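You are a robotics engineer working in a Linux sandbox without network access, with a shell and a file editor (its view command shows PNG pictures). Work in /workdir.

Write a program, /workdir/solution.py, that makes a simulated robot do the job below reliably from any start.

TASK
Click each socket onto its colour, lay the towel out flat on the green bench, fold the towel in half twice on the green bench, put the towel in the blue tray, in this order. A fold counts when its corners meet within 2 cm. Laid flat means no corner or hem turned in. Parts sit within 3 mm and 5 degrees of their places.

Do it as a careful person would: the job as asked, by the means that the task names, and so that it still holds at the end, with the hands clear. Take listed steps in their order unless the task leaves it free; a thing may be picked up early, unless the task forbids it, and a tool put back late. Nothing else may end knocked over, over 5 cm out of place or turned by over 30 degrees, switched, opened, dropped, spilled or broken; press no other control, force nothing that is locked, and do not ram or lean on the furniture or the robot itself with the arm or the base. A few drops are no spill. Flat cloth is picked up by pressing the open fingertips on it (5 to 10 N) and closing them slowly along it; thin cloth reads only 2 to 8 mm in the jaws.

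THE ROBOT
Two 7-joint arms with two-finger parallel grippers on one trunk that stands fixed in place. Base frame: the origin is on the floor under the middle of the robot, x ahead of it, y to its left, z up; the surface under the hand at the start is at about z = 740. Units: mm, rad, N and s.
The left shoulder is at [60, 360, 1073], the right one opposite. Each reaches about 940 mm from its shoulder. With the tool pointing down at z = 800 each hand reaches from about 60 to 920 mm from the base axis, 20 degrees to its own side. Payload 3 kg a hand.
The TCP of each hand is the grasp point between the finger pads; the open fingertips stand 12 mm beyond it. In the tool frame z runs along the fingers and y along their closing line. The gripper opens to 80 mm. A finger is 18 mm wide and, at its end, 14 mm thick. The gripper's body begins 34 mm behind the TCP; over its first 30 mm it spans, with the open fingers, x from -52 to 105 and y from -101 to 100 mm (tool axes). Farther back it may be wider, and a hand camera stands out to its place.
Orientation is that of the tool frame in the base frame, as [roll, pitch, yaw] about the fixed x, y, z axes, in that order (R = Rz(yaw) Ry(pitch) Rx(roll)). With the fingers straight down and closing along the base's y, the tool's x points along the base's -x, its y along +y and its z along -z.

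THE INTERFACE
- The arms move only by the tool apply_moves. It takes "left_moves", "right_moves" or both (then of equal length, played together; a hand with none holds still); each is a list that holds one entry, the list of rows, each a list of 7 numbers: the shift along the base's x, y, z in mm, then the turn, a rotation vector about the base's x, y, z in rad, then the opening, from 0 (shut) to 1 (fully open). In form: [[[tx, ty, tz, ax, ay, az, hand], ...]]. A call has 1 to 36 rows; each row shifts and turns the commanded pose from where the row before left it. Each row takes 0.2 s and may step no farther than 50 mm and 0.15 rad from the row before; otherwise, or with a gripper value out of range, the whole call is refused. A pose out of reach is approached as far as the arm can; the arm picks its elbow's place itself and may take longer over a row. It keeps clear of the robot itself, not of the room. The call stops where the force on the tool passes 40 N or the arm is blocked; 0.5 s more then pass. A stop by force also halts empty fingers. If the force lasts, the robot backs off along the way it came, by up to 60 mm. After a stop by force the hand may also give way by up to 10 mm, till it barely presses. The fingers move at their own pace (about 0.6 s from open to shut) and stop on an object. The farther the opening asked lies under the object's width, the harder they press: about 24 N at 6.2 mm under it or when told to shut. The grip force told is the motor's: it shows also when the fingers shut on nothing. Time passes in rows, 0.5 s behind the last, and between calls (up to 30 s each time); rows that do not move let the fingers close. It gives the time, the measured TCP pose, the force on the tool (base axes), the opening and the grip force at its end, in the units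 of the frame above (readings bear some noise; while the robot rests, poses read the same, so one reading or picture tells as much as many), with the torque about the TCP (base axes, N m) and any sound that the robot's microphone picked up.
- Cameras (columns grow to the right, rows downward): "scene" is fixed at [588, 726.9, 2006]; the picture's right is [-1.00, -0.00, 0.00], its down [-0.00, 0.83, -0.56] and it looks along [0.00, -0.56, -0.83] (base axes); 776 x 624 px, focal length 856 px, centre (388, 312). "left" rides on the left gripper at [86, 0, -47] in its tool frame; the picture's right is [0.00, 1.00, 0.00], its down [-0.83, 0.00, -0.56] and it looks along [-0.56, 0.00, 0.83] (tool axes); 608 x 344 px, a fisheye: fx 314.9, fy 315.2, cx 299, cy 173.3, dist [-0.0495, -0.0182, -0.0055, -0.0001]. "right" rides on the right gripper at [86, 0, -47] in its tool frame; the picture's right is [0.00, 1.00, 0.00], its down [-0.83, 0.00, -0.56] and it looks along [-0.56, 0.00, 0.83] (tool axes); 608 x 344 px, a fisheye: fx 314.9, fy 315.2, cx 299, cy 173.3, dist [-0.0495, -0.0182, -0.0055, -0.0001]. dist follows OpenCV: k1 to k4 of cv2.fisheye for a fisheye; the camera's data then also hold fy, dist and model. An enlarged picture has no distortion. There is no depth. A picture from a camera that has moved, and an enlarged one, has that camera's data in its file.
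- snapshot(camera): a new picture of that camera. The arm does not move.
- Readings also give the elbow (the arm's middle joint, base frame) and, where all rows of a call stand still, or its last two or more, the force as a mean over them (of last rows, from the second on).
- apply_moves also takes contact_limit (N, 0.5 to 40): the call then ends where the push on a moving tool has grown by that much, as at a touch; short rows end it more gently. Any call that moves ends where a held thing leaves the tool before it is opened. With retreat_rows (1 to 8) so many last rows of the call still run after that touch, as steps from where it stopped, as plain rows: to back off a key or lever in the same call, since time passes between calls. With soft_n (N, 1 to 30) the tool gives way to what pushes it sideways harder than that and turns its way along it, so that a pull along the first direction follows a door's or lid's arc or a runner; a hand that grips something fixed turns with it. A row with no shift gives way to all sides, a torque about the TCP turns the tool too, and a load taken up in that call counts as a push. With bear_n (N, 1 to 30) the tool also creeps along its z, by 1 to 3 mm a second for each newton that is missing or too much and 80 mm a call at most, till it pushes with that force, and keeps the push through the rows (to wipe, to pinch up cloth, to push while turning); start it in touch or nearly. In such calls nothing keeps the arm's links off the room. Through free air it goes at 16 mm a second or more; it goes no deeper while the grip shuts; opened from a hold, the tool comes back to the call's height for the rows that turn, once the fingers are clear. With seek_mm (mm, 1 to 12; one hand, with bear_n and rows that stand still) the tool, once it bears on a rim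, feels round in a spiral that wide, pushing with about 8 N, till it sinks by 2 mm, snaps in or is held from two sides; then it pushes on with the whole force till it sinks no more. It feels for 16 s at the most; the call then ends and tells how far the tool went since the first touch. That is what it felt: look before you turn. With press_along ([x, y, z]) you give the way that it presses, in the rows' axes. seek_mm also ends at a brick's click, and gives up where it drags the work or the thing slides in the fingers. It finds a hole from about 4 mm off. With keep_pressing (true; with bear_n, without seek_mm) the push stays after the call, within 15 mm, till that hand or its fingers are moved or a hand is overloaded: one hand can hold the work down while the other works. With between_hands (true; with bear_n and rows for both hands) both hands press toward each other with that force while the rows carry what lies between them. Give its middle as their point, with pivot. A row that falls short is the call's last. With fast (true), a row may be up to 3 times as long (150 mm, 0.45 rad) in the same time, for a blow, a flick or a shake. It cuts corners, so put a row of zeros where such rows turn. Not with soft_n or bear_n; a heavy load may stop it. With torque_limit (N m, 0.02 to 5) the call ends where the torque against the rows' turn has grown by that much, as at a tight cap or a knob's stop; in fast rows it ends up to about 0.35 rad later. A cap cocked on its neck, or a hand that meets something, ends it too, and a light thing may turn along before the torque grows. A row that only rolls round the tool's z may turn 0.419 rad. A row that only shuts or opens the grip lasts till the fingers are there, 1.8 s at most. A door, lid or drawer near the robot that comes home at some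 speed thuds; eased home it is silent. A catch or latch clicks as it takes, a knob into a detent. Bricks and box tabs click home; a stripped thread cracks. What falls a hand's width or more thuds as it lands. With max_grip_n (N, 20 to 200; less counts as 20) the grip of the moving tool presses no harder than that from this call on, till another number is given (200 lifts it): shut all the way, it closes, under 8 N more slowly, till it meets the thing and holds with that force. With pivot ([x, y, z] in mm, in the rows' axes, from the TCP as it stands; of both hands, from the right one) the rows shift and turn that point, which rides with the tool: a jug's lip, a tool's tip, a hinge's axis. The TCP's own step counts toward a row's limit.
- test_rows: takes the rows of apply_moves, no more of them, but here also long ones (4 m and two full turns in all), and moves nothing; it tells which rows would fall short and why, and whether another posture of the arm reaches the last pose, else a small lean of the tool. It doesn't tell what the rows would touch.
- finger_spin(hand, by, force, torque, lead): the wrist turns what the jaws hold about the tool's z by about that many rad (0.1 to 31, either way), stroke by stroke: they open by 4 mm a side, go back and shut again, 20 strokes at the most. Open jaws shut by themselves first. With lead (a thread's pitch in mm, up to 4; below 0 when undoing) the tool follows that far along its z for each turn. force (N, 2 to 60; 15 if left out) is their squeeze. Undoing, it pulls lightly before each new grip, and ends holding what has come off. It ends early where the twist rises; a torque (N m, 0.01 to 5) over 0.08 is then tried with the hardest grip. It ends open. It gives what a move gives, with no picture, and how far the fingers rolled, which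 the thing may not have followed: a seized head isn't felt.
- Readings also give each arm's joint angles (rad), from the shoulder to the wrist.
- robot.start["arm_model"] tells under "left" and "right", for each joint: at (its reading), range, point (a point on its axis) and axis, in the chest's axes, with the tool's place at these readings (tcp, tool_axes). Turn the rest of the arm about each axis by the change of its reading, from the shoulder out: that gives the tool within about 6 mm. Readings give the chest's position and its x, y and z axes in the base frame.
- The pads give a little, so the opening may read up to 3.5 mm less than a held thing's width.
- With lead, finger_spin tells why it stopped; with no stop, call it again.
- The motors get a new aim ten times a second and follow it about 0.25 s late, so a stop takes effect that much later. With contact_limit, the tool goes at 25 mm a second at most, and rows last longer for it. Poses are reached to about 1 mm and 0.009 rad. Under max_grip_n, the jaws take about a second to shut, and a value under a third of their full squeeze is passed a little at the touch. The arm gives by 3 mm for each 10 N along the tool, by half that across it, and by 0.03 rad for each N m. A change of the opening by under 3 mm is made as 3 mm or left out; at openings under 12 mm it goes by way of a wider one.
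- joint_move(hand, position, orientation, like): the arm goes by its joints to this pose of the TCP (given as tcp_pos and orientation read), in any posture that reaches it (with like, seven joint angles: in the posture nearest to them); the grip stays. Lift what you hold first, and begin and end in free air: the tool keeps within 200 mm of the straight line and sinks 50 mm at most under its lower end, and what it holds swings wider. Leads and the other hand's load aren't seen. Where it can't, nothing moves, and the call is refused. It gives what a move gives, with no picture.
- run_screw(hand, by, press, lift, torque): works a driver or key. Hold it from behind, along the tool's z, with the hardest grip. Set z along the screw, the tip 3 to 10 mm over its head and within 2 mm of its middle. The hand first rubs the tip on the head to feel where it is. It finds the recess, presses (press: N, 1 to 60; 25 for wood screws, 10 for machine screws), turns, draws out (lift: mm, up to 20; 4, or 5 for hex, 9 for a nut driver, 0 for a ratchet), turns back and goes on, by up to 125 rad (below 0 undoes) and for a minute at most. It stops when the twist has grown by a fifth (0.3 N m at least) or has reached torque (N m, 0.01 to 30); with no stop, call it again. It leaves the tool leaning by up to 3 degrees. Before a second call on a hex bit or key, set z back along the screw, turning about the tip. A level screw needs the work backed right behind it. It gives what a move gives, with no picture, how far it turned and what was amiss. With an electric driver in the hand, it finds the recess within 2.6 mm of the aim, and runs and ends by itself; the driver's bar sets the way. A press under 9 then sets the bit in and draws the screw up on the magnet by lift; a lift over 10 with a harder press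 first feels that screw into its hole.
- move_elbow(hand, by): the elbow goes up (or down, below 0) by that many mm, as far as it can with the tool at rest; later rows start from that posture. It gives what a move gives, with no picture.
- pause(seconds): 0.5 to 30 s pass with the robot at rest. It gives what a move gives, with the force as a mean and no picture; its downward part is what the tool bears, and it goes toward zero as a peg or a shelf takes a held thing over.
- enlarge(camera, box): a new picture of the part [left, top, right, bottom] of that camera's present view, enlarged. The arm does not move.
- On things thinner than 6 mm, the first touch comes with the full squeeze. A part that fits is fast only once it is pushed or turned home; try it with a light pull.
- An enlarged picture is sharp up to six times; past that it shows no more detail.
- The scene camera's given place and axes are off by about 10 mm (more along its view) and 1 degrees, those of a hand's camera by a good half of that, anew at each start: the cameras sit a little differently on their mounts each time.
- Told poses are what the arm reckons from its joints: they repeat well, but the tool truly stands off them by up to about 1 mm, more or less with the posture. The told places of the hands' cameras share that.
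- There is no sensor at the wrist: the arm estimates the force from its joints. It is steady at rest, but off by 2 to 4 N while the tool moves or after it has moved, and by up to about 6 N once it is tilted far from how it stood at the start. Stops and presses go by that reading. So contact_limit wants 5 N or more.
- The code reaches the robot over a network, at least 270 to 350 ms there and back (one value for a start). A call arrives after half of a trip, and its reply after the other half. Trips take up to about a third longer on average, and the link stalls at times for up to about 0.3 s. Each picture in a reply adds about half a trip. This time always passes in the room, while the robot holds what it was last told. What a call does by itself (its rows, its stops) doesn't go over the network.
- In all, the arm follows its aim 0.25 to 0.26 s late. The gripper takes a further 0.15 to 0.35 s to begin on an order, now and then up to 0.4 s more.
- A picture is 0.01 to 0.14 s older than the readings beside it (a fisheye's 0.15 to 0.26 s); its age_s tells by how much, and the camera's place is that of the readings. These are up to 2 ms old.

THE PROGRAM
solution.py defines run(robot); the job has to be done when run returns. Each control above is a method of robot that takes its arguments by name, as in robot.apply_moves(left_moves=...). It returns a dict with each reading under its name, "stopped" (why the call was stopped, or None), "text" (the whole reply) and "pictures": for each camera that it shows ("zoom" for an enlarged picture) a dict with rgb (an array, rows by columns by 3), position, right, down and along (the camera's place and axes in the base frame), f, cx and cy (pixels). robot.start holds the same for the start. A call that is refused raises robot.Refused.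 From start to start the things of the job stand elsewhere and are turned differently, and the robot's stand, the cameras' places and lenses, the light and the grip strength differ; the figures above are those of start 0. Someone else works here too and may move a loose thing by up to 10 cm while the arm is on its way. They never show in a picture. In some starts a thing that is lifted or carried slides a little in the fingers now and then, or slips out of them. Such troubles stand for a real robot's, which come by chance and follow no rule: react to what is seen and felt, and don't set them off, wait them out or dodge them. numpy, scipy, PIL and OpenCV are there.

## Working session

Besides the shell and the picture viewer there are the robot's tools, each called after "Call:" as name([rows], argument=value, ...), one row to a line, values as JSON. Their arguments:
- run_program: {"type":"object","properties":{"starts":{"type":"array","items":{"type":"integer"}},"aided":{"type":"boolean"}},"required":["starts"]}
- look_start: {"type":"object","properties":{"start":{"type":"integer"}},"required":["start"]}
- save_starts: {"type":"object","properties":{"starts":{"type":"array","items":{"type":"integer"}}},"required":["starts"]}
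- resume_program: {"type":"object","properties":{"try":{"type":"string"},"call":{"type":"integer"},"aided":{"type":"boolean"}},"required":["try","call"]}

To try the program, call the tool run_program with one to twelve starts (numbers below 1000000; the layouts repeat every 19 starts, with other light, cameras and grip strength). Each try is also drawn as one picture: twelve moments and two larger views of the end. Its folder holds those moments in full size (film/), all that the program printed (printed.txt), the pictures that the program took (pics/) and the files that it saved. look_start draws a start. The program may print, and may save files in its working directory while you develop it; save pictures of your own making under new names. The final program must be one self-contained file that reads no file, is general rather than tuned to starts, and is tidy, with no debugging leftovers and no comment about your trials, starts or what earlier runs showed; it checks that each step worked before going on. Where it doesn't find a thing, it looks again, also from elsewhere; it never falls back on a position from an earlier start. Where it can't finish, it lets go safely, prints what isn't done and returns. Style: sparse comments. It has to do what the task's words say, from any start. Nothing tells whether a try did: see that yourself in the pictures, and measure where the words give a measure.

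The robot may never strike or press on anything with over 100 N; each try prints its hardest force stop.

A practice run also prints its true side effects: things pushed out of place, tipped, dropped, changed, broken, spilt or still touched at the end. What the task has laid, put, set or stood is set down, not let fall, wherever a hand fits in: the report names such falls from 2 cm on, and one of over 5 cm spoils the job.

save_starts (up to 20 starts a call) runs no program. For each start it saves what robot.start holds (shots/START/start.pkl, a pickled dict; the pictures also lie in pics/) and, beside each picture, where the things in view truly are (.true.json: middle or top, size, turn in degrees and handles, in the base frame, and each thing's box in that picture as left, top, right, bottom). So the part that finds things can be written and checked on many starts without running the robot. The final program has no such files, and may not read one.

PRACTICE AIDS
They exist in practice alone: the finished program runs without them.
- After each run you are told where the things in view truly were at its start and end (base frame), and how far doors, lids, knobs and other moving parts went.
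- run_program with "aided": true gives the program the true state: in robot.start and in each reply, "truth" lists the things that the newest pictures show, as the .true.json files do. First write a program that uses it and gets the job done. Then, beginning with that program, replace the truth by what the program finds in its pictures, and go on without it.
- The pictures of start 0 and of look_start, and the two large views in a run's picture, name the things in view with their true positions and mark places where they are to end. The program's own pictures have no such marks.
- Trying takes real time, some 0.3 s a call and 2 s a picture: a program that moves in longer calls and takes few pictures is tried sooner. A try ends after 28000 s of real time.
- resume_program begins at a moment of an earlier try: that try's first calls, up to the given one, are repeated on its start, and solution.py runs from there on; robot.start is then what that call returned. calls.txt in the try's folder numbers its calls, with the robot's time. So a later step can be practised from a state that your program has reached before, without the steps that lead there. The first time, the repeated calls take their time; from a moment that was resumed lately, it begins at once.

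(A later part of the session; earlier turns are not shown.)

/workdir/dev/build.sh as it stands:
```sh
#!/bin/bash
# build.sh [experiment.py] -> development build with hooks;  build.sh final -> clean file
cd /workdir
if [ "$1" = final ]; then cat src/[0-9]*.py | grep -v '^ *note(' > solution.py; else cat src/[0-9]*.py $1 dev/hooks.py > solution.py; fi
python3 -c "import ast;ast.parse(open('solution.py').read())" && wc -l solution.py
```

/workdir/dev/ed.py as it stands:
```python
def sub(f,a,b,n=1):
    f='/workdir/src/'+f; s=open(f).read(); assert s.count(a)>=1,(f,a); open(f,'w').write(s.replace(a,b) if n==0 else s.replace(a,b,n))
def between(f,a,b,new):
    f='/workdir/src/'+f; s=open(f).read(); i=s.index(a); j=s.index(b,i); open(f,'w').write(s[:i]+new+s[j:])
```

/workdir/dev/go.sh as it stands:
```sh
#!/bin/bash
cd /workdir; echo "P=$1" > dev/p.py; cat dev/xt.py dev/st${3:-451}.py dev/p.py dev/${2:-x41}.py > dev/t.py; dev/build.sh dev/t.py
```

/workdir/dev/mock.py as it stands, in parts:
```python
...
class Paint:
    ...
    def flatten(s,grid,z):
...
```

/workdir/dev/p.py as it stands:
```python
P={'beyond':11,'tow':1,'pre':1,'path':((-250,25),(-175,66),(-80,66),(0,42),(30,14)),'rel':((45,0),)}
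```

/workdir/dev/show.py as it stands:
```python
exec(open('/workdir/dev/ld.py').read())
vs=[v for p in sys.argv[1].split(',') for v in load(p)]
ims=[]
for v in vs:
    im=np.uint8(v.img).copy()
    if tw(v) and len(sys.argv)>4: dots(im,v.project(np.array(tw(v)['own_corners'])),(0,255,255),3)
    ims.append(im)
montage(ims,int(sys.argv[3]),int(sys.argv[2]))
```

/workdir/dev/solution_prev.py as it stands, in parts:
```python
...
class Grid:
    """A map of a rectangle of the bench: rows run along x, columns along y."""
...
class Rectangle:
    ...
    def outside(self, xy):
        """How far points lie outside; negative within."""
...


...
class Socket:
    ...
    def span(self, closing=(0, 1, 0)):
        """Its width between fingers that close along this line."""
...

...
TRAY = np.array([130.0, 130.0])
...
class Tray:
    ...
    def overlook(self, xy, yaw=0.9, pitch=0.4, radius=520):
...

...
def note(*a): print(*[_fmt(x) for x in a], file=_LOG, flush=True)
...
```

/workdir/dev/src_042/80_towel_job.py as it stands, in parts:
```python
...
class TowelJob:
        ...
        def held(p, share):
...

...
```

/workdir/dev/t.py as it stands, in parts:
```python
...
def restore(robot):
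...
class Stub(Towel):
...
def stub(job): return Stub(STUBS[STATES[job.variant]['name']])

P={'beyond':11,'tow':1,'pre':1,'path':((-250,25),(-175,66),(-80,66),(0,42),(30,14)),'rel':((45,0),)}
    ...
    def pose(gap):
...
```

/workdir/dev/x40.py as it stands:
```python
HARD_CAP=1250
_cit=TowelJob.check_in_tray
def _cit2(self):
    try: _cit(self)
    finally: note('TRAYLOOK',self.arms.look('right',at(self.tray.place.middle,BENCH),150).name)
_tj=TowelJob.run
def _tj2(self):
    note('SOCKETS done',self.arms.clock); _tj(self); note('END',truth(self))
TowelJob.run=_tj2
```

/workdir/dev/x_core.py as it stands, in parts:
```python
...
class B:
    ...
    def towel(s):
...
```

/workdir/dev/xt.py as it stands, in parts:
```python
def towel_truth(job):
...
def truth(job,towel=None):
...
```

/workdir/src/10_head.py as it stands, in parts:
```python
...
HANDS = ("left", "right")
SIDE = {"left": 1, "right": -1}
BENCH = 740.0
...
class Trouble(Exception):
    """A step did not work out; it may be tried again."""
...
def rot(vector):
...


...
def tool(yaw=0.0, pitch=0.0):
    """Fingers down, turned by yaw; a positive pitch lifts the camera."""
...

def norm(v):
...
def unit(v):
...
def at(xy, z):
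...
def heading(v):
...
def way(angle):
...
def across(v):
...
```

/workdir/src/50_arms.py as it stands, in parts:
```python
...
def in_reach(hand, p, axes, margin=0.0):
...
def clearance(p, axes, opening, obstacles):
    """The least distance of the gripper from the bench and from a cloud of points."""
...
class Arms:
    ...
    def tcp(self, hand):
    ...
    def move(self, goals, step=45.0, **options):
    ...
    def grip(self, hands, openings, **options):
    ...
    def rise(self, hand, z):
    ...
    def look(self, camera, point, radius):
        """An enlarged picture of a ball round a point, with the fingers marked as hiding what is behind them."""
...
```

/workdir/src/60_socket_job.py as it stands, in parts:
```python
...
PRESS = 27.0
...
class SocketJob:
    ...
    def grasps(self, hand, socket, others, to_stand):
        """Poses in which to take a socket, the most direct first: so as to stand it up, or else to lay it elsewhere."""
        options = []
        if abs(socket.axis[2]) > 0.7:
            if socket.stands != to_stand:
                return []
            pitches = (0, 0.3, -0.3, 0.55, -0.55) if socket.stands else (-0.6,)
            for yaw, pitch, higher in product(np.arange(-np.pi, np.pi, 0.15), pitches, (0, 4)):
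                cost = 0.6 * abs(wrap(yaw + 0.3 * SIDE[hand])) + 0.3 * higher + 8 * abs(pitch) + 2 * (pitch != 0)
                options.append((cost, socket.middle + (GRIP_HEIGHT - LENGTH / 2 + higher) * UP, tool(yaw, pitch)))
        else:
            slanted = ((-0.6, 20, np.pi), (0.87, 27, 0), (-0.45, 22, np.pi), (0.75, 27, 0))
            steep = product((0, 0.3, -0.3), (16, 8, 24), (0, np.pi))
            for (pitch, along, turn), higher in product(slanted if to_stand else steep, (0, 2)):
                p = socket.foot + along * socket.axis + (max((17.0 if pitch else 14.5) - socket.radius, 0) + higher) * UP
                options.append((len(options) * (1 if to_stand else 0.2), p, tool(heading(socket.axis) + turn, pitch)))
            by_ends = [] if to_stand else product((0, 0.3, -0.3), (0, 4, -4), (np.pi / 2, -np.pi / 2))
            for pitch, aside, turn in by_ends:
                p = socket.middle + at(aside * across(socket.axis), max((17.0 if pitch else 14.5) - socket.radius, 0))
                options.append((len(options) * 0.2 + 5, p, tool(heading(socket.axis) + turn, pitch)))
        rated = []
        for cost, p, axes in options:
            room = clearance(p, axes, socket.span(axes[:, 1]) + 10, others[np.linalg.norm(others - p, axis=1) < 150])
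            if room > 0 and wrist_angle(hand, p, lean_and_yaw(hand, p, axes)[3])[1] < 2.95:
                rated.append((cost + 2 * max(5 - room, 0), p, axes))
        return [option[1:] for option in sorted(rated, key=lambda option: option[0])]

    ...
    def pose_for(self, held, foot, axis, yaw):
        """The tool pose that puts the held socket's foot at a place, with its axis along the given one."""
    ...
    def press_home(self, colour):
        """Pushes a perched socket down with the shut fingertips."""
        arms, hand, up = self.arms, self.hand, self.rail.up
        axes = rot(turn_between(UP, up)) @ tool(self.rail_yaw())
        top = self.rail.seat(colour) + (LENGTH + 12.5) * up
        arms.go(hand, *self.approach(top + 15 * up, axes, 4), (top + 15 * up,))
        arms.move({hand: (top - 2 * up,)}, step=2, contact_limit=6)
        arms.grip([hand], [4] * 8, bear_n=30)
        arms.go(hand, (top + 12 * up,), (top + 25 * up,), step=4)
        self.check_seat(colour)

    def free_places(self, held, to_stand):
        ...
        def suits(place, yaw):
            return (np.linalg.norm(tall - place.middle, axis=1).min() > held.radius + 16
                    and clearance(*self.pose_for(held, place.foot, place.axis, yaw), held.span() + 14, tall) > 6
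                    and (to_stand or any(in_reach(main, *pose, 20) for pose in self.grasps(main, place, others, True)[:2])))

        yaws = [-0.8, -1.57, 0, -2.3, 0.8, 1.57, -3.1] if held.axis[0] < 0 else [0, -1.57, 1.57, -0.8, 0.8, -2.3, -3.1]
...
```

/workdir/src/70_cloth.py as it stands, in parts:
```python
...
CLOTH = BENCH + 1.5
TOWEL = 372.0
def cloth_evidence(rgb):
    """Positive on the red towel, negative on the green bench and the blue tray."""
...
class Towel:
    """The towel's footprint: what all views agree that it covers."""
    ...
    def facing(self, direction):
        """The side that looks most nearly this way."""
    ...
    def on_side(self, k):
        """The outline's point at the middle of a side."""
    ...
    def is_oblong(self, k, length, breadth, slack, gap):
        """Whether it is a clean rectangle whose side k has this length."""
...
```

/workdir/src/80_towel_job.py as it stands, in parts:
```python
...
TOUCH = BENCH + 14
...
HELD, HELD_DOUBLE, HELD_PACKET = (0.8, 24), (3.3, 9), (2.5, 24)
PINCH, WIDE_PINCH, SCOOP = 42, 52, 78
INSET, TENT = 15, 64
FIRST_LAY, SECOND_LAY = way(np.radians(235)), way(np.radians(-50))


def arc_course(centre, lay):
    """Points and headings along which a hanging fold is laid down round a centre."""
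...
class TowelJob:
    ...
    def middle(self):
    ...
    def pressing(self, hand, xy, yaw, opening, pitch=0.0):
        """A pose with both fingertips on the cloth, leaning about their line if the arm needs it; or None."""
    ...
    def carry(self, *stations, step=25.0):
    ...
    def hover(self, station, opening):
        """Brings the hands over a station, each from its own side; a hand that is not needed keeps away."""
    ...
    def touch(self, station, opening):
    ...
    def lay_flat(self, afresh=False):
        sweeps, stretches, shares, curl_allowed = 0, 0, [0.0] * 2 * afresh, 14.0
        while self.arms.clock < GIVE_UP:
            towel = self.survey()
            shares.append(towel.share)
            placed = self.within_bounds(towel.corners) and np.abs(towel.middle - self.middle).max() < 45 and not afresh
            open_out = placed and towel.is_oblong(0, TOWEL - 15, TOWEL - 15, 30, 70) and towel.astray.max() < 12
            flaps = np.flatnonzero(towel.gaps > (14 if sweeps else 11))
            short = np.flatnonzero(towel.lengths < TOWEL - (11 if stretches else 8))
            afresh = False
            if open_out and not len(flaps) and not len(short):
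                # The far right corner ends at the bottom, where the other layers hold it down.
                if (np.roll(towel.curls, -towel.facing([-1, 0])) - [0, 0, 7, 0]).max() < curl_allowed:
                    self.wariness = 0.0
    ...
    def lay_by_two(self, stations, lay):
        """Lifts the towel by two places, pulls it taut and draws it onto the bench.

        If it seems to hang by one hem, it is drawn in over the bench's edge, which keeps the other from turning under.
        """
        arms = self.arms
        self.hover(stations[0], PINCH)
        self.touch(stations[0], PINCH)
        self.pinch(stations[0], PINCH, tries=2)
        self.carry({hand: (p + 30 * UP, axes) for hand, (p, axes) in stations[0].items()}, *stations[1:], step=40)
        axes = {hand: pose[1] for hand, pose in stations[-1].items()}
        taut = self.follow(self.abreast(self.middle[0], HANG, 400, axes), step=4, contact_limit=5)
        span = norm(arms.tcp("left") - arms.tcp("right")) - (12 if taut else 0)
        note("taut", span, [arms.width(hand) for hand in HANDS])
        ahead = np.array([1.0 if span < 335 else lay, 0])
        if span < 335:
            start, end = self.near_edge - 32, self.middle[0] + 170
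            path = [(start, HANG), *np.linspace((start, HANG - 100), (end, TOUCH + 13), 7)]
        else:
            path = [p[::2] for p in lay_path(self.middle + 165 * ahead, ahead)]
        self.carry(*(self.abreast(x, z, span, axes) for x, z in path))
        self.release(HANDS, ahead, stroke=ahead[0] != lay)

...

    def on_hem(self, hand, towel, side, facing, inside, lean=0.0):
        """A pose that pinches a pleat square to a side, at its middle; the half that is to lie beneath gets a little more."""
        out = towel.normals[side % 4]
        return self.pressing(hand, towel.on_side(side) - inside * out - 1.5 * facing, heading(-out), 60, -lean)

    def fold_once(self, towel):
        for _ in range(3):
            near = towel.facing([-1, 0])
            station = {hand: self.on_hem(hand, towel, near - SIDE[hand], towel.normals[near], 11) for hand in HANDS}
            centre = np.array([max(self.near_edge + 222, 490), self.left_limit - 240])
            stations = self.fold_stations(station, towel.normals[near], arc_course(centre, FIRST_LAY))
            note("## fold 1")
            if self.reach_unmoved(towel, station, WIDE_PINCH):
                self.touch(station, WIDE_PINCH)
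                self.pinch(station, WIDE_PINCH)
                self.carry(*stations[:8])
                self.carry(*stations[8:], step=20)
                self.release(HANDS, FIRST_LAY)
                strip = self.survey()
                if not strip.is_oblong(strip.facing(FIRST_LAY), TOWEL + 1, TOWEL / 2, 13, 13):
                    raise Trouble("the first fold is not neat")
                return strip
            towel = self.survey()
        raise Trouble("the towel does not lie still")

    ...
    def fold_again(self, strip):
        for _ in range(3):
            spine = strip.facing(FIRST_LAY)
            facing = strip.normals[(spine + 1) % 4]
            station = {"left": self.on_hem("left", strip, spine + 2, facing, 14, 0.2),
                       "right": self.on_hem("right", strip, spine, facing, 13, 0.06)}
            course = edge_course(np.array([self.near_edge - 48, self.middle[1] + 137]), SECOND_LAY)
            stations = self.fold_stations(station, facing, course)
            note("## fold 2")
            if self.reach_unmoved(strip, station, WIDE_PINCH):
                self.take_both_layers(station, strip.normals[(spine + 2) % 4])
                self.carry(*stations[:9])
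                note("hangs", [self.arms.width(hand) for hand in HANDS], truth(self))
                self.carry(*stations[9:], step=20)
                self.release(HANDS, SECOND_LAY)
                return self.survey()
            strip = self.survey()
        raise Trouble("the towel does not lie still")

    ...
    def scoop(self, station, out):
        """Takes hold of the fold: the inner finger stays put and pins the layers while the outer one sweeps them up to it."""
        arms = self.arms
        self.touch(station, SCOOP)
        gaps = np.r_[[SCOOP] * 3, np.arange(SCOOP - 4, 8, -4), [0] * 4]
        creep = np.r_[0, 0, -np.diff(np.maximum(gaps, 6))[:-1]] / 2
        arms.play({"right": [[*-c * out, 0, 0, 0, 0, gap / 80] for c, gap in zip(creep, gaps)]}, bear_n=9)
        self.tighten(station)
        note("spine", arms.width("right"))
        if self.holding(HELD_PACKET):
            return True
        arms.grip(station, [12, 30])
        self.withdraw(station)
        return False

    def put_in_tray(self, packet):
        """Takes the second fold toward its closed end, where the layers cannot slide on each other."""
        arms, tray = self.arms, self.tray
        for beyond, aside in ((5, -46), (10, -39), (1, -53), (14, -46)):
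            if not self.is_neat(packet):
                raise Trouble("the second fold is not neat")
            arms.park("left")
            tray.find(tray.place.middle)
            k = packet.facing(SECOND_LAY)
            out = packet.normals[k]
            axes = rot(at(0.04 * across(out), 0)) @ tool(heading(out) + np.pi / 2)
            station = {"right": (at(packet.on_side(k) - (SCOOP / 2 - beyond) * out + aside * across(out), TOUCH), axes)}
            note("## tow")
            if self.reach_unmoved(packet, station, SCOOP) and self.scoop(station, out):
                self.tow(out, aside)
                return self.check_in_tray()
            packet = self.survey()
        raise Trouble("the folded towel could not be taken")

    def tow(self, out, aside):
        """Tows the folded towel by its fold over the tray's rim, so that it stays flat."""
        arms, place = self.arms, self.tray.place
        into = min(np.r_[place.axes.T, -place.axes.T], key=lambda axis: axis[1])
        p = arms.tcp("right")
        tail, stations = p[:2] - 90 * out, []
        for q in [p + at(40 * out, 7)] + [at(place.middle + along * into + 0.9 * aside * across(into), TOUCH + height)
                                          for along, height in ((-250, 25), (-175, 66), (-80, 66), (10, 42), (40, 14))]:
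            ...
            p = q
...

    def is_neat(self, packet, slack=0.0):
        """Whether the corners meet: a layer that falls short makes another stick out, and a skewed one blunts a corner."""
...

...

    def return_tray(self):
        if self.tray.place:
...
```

```bash
cd /workdir; python3 - <<'EOF'
exec(open('/workdir/dev/ed.py').read())
f='60_socket_job.py'
sub(f,"(0.75, 27, 0))","(0.75, 28, 0))")
sub(f,"arms.grip([hand], [4] * 8, bear_n=30)","arms.grip([hand], [4] * 8, bear_n=PRESS)")
sub(f,"""            return (np.linalg.norm(tall - place.middle, axis=1).min() > held.radius + 16
                    and clearance(*self.pose_for(held, place.foot, place.axis, yaw), held.span() + 14, tall) > 6
                    and (to_stand or any(in_reach(main, *pose, 20) for pose in self.grasps(main, place, others, True)[:2])))
""","""            pose = self.pose_for(held, place.foot, place.axis, yaw)
            if np.linalg.norm(tall - place.middle, axis=1).min() < held.radius + 16 or clearance(*pose, held.span() + 14, tall) < 4.5:
                return False
            if to_stand:
                return clearance(*pose, held.span() + 14, others) > 2
            return any(in_reach(main, *grasp, 20) for grasp in self.grasps(main, place, others, True)[:2])
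""")
f='80_towel_job.py'
sub(f,"np.abs(towel.middle - self.middle).max() < 45 and not afresh","(np.abs(towel.middle - self.middle) < [65, 45]).all() and not afresh")
sub(f,"start, end = self.near_edge - 32, self.middle[0] + 170","start, end = self.near_edge - 32, self.middle[0] + 160 + 10 * lay")
between(f,"    def on_hem(","    def fold_once",'''    def on_hem(self, hand, towel, side, shift, inside, lean=0.0):
        """A pose that pinches a pleat square to a side, shifted from its middle."""
        out = towel.normals[side % 4]
        return self.pressing(hand, towel.on_side(side) - inside * out + shift, heading(-out), 60, -lean)

''')
sub(f,"""            station = {hand: self.on_hem(hand, towel, near - SIDE[hand], towel.normals[near], 11) for hand in HANDS}
""","""            station = {hand: self.on_hem(hand, towel, near - SIDE[hand], -FIRST_BIAS[hand] * towel.normals[near], 11) for hand in HANDS}
""")
sub(f,"TOWEL + 1, TOWEL / 2, 13, 13)","TOWEL + 2, TOWEL / 2, 13, 17)")
sub(f,"""self.on_hem("left", strip, spine + 2, facing, 14, 0.2)""","""self.on_hem("left", strip, spine + 2, -SECOND_BIAS * facing, 14, 0.2)""")
sub(f,"""self.on_hem("right", strip, spine, facing, 13, 0.06)""","""self.on_hem("right", strip, spine, -SECOND_BIAS * facing, 13, 0.06)""")
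sub(f,"FIRST_LAY, SECOND_LAY = way(np.radians(235)), way(np.radians(-50))\n","""FIRST_LAY, SECOND_LAY = way(np.radians(235)), way(np.radians(-50))
# The layer that goes round the outside of a bend ends short, so the pinches leave it a few mm more.
FIRST_BIAS, SECOND_BIAS = {"left": 3.0, "right": 5.5}, 2.5
""")
sub(f,"""        self.touch(station, SCOOP)
""","""        self.touch(station, SCOOP)
        arms.grip(station, [SCOOP] * 3, bear_n=9)
""")
sub(f,"PINCH, WIDE_PINCH, SCOOP = 42, 52, 78","PINCH, WIDE_PINCH, SCOOP = 42, 52, 80")
sub(f,"((5, -46), (10, -39), (1, -53), (14, -46))","((11, -46), (15, -39), (7, -53), (18, -46))")
between(f,"    def tow(","    def is_neat",'''    def trail(self, floor):
        """How far the towel reaches back from the fingers that hold it."""
        p, axes = self.arms.pose("right")
        spot = at(p + 120 * axes[:, 1], floor + 4)
        grid = Grid(spot - 80, spot + 80, 1.0)
        rgb, free = self.arms.look("right", spot, 80).flatten(grid, spot[2])
        aside, back = np.moveaxis((grid.xy - p[:2]) @ axes[:2, :2], -1, 0)
        bare = (cloth_evidence(rgb) * free < -0.3) & (np.abs(aside) < 0.25 * back)
        return np.sort(np.where(bare, np.hypot(aside, back), 200), axis=None)[20]

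    def tow(self, out, aside):
        """Tows the folded towel by its fold over the tray's rim, so that it stays flat, and strokes out the pleat."""
        arms, place = self.arms, self.tray.place
        into = min(np.r_[place.axes.T, -place.axes.T], key=lambda axis: axis[1])
        p, trail = arms.tcp("right"), self.trail(BENCH)
        note("trail", trail, trails(self))
        tail, stations = p[:2] - 90 * out, []
        for q in [p + at(40 * out, 7)] + [at(place.middle + along * into + 0.9 * aside * across(into), TOUCH + height)
                                          for along, height in ((-250, 25), (-175, 66), (-80, 66), (5, 42), (35, 14))]:
            for r in np.linspace(p, q, int(norm(q - p) / 20) + 2)[1:]:
                tail = r[:2] + 90 * unit(tail - r[:2])
                stations.append({"right": (r, tool(heading(r[:2] - tail) + np.pi / 2))})
            p = q
        self.carry(*stations)
        lag = self.trail(BENCH + 4) - trail
        note("lag", lag, trails(self))
        arms.grip(["right"], [30])
        arms.move({"right": (arms.tcp("right") + at(33 * into, 0),)}, step=10)
        arms.rise("right", BENCH + 120)
        if lag > 25 + self.slack:
            raise Trouble("a layer of the towel stayed behind")

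''')
between(f,"    def is_neat","    def return_tray",'''    def is_neat(self, packet):
        """Whether the corners meet: a layer that falls short makes another stick out, and a skewed one blunts a corner."""
        return packet.share > 0.2 and packet.is_oblong(0, TOWEL / 2 - 2, TOWEL / 2 - 2, 15 + self.slack, 12 + self.slack)

    def check_in_tray(self):
        """What is left of the pleat makes the towel look shorter, but no layer may stick out."""
        place = self.tray.place
        packet = Towel([self.tray.overlook(place.middle, yaw, -0.2, 240) for yaw in (0.3, 2.4)], place.middle, z=CLOTH + 5, reach=180)
        note("IN TRAY", packet.share, truth(self, packet), *([packet.lengths, packet.gaps, packet.astray, place.outside(packet.outline).max()] if packet.share > 0.05 else []))
        if (packet.share < 0.17 or packet.lengths.min() < 125 or packet.lengths.max() > TOWEL / 2 + 26 + self.slack
                or place.outside(packet.outline).max() > 0):
            raise Trouble("the towel does not lie neatly in the tray")

''')
EOF
cat >> dev/xt.py <<'EOF'
def trails(job):
    t=towel_truth(job)
    if not t: return ''
    p,axes=job.arms.pose('right'); C=np.array(t['own_corners']); C=C[np.argsort(-C[:,2])]
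    return 'true %s z %s'%(((C-p)[:,:2]@axes[:2,1]).round().astype(int).tolist(),(C[:,2]-740).astype(int).tolist())
EOF
cat > dev/x45.py <<'EOF'
HARD_CAP=2000
def run(robot):
    arms,job=restore(robot); packet=stub(job); k=packet.facing(SECOND_LAY); out=packet.normals[k]; note('VARIANT',P)
    axes=rot(at(0.04*across(out),0))@tool(heading(out)+np.pi/2)
    station={"right":(at(packet.on_side(k)-(SCOOP/2-P['beyond'])*out-46*across(out),TOUCH),axes)}
    job.hover(station,SCOOP); job.scoop(station,out)
    try: job.tow(out,-46)
    except Trouble as e: note('STEP',e)
    job.check_in_tray()
EOF
git diff --stat 2>/dev/null; grep -n "def between" -A6 dev/ed.py; grep -n "def on_hem\|def fold_once\|def is_neat\|def return_tray\|def tow" src/80*; dev/go.sh "{'beyond':-14}" x45 451
```

```text
3:def between(f,a,b,new):
4-    f='/workdir/src/'+f; s=open(f).read(); i=s.index(a); j=s.index(b,i); open(f,'w').write(s[:i]+new+s[j:])
472:    def on_hem(self, hand, towel, side, shift, inside, lean=0.0):
477:    def fold_once(self, towel):
580:    def tow(self, out, aside):
602:    def is_neat(self, packet):
615:    def return_tray(self):
2198 solution.py
```

Call:
resume_program(try="078_start451", call=302, aided=true)

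```text
start 451: the program ran to its end; ended at 597 s after 18 calls; force stops 0; side effects: towel tray was pushed out of place; picture: runs/097_start451/film.png
truly, at the start (base frame, mm): socket rail middle [480.0, 125.0, 763.0], turned -90.0 degrees; banded socket middle [557.0, 181.0, 768.0], turned -86.0 degrees; banded socket middle [536.0, 243.0, 768.0], turned 33.0 degrees; banded socket middle [326.0, 215.0, 768.0], turned 79.0 degrees; banded socket middle [420.0, 231.0, 768.0], turned 112.0 degrees; banded socket middle [619.0, 203.0, 768.0], turned -90.0 degrees; banded socket middle [483.0, 207.0, 768.0], turned -166.0 degrees; banded socket middle [622.0, 254.0, 768.0], turned -24.0 degrees; banded socket middle [375.0, 197.0, 768.0], turned -107.0 degrees; towel middle [420.0, -139.0, 760.0], its own corners [[458.0, -167.0, 741.0], [490.0, -46.0, 741.0], [372.0, -78.0, 751.0], [394.0, -301.0, 741.0]], 31% lying open; green bench top [670.0, -160.0, 740.0], turned -90.0 degrees; towel tray top [475.0, -482.0, 744.0], turned -86.0 degrees; socket board middle [479.0, 183.0, 746.0], turned -90.0 degrees; blue tray middle [475.0, -482.0, 755.0], turned -86.0 degrees
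truly, at the end (base frame, mm): socket rail middle [481.0, 125.0, 763.0], turned -90.0 degrees; banded socket middle [338.0, 124.0, 782.0], turned -34.0 degrees; banded socket middle [374.0, 125.0, 782.0], turned 51.0 degrees; banded socket middle [411.0, 125.0, 782.0], turned 96.0 degrees; banded socket middle [449.0, 125.0, 782.0], turned 128.0 degrees; banded socket middle [489.0, 125.0, 782.0], turned -73.0 degrees; banded socket middle [531.0, 125.0, 782.0], turned -149.0 degrees; banded socket middle [575.0, 126.0, 782.0], turned -8.0 degrees; banded socket middle [622.0, 126.0, 782.0], turned -90.0 degrees; towel middle [462.0, -88.0, 744.0], its own corners [[499.0, 30.0, 742.0], [497.0, 34.0, 744.0], [504.0, 32.0, 745.0], [511.0, 21.0, 741.0]], 27% lying open; green bench top [670.0, -160.0, 740.0], turned -90.0 degrees; towel tray top [558.0, -551.0, 744.0], turned -90.0 degrees; blue tray middle [558.0, -551.0, 755.0], turned -90.0 degrees; orange t-shirt middle [966.0, -534.0, 786.0], its own corners (two of the hem, then the upper outer ends) [[868.0, -491.0, 742.0], [900.0, -510.0, 741.0], [870.0, -574.0, 770.0], [870.0, -559.0, 744.0]], the middle of its top edge [1025.0, -555.0, 819.0], 12% lying open
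Traceback (most recent call last):
  File "solution.py", line 2195, in run
    try: _run(_Spy(robot))
         ~~~~^^^^^^^^^^^^^
  File "solution.py", line 2154, in run
    job.check_in_tray()
    ~~~~~~~~~~~~~~~~~^^
  File "solution.py", line 2079, in check_in_tray
    raise Trouble("the towel does not lie neatly in the tray")
<run_path>.Trouble: the towel does not lie neatly in the tray
```

```bash
cd /workdir; r=$(ls runs | tail -1); grep -E "^(trail|lag|spine|IN TRAY|STEP|Trace|.*Error|  File)" runs/$r/log.txt; python3 dev/show.py "$r/v*" 400 4
```

```text
spine 0.00
trail 135.20 true [128, 134, 129, 115] z [5, 4, 2, 1]
STEP the towel slipped out of the fingers
IN TRAY 0.00 open 0.27 z [2, 4, 5, 1] d [4, 7, 13, 15, 6, 19]
Traceback (most recent call last):
  File "solution.py", line 2195, in run
  File "solution.py", line 2154, in run
  File "solution.py", line 2079, in check_in_tray
```

View /workdir/dev/v.png

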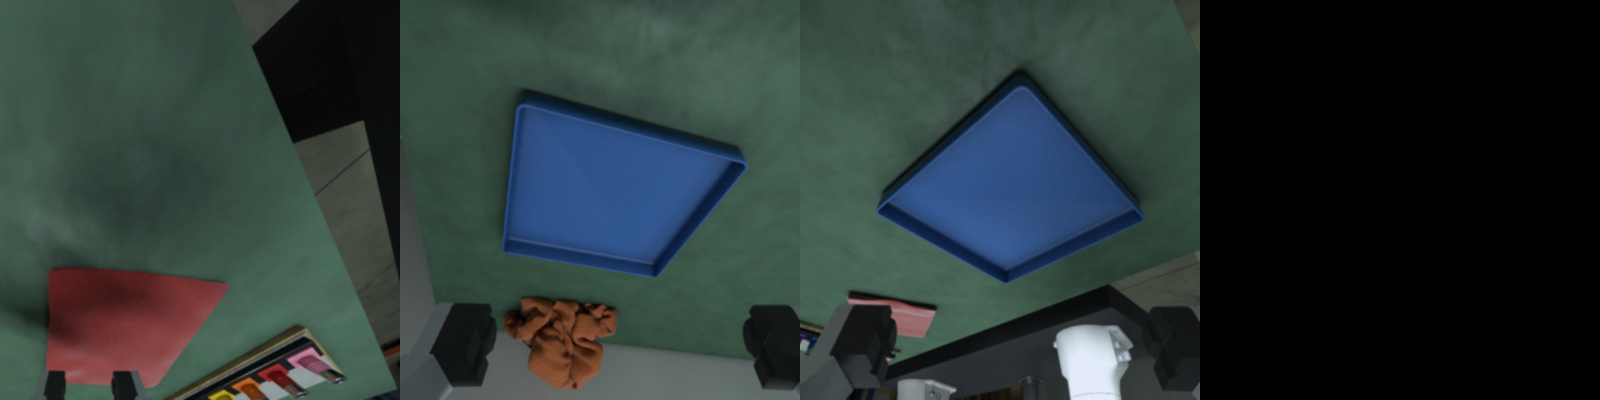

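```bash
cd /workdir; dev/go.sh "{'beyond':11}" x45 451
```

```text
2198 solution.py
```

Call:
resume_program(try="078_start451", call=302, aided=true)

```text
start 451: the program ran to its end; ended at 597 s after 18 calls; force stops 0; side effects: towel tray was pushed out of place; picture: runs/098_start451/film.png
truly, at the start (base frame, mm): socket rail middle [480.0, 125.0, 763.0], turned -90.0 degrees; banded socket middle [557.0, 181.0, 768.0], turned -86.0 degrees; banded socket middle [536.0, 243.0, 768.0], turned 33.0 degrees; banded socket middle [326.0, 215.0, 768.0], turned 79.0 degrees; banded socket middle [420.0, 231.0, 768.0], turned 112.0 degrees; banded socket middle [619.0, 203.0, 768.0], turned -90.0 degrees; banded socket middle [483.0, 207.0, 768.0], turned -166.0 degrees; banded socket middle [622.0, 254.0, 768.0], turned -24.0 degrees; banded socket middle [375.0, 197.0, 768.0], turned -107.0 degrees; towel middle [420.0, -139.0, 760.0], its own corners [[458.0, -167.0, 741.0], [490.0, -46.0, 741.0], [372.0, -78.0, 751.0], [394.0, -301.0, 741.0]], 31% lying open; green bench top [670.0, -160.0, 740.0], turned -90.0 degrees; towel tray top [475.0, -482.0, 744.0], turned -86.0 degrees; socket board middle [479.0, 183.0, 746.0], turned -90.0 degrees; blue tray middle [475.0, -482.0, 755.0], turned -86.0 degrees
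truly, at the end (base frame, mm): socket rail middle [481.0, 125.0, 763.0], turned -90.0 degrees; banded socket middle [338.0, 124.0, 782.0], turned -34.0 degrees; banded socket middle [374.0, 125.0, 782.0], turned 51.0 degrees; banded socket middle [411.0, 125.0, 782.0], turned 96.0 degrees; banded socket middle [449.0, 125.0, 782.0], turned 128.0 degrees; banded socket middle [489.0, 125.0, 782.0], turned -73.0 degrees; banded socket middle [531.0, 125.0, 782.0], turned -149.0 degrees; banded socket middle [575.0, 126.0, 782.0], turned -8.0 degrees; banded socket middle [622.0, 126.0, 782.0], turned -90.0 degrees; towel middle [556.0, -566.0, 749.0], its own corners [[624.0, -464.0, 747.0], [624.0, -462.0, 748.0], [627.0, -464.0, 749.0], [629.0, -465.0, 745.0]], 25% lying open; green bench top [670.0, -160.0, 740.0], turned -90.0 degrees; towel tray top [558.0, -551.0, 744.0], turned -90.0 degrees; blue tray middle [558.0, -551.0, 755.0], turned -90.0 degrees; orange t-shirt middle [966.0, -534.0, 786.0], its own corners (two of the hem, then the upper outer ends) [[868.0, -491.0, 742.0], [900.0, -510.0, 741.0], [870.0, -574.0, 770.0], [870.0, -559.0, 744.0]], the middle of its top edge [1025.0, -555.0, 819.0], 12% lying open
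```

```bash
cd /workdir; r=$(ls runs | tail -1); grep -E "^(trail|lag|spine|IN TRAY|STEP|Trace|.*Error|  File)" runs/$r/log.txt; python3 dev/show.py "$r/v*" 400 4
```

```text
spine 14.90
trail 128.48 true [118, 121, 118, 104] z [5, 4, 2, 1]
lag -4.17 true [126, 126, 124, 122] z [10, 8, 6, 5]
IN TRAY 0.24 open 0.25 z [7, 8, 9, 5] d [2, 3, 4, 5, 3, 6] [194.1,162.5,176.8,192.6] [6.0,5.2,3.4,7.3] [0.5,6.1,1.9,1.8] -16.01
```

View /workdir/dev/v.png

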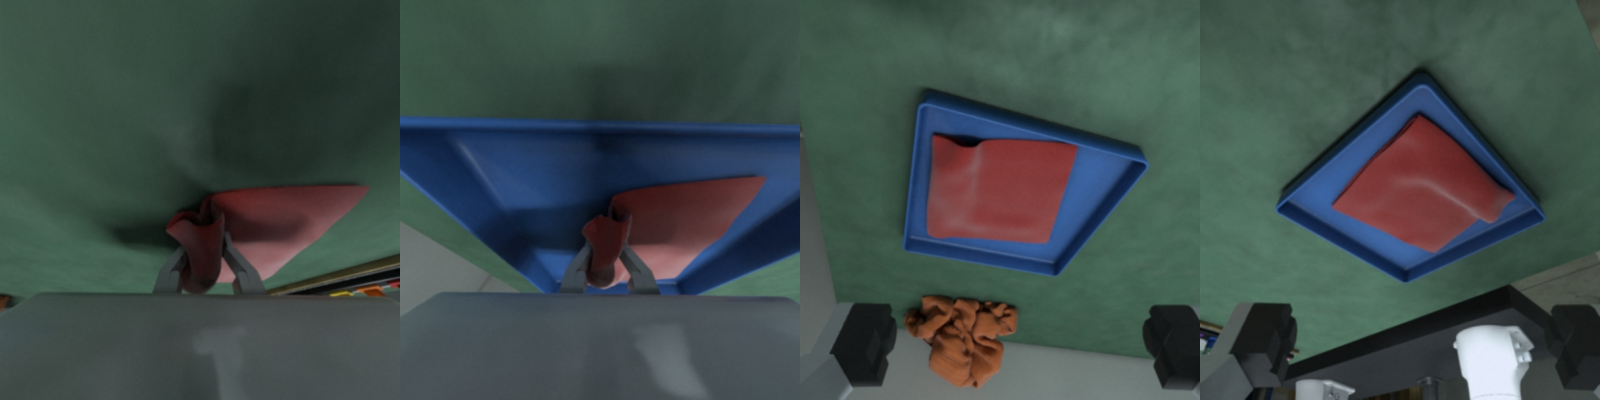

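```bash
cd /workdir; cat dev/xt.py dev/x40.py > dev/t.py; dev/build.sh dev/t.py; timeout 200 python3 dev/dry.py 10 2>&1 | tail -5
```

```text
2177 solution.py
                                 ~~~~~~~~~~^^^^^^^^^
  File "/workdir/src/20_view.py", line 118, in pixel
    return ((np.asarray(xy)[..., :2] - self.low) / self.cell)[..., ::-1]
             ~~~~~~~~~~~~~~^^^^^^^^^
IndexError: too many indices for array: array is 0-dimensional, but 1 were indexed
```

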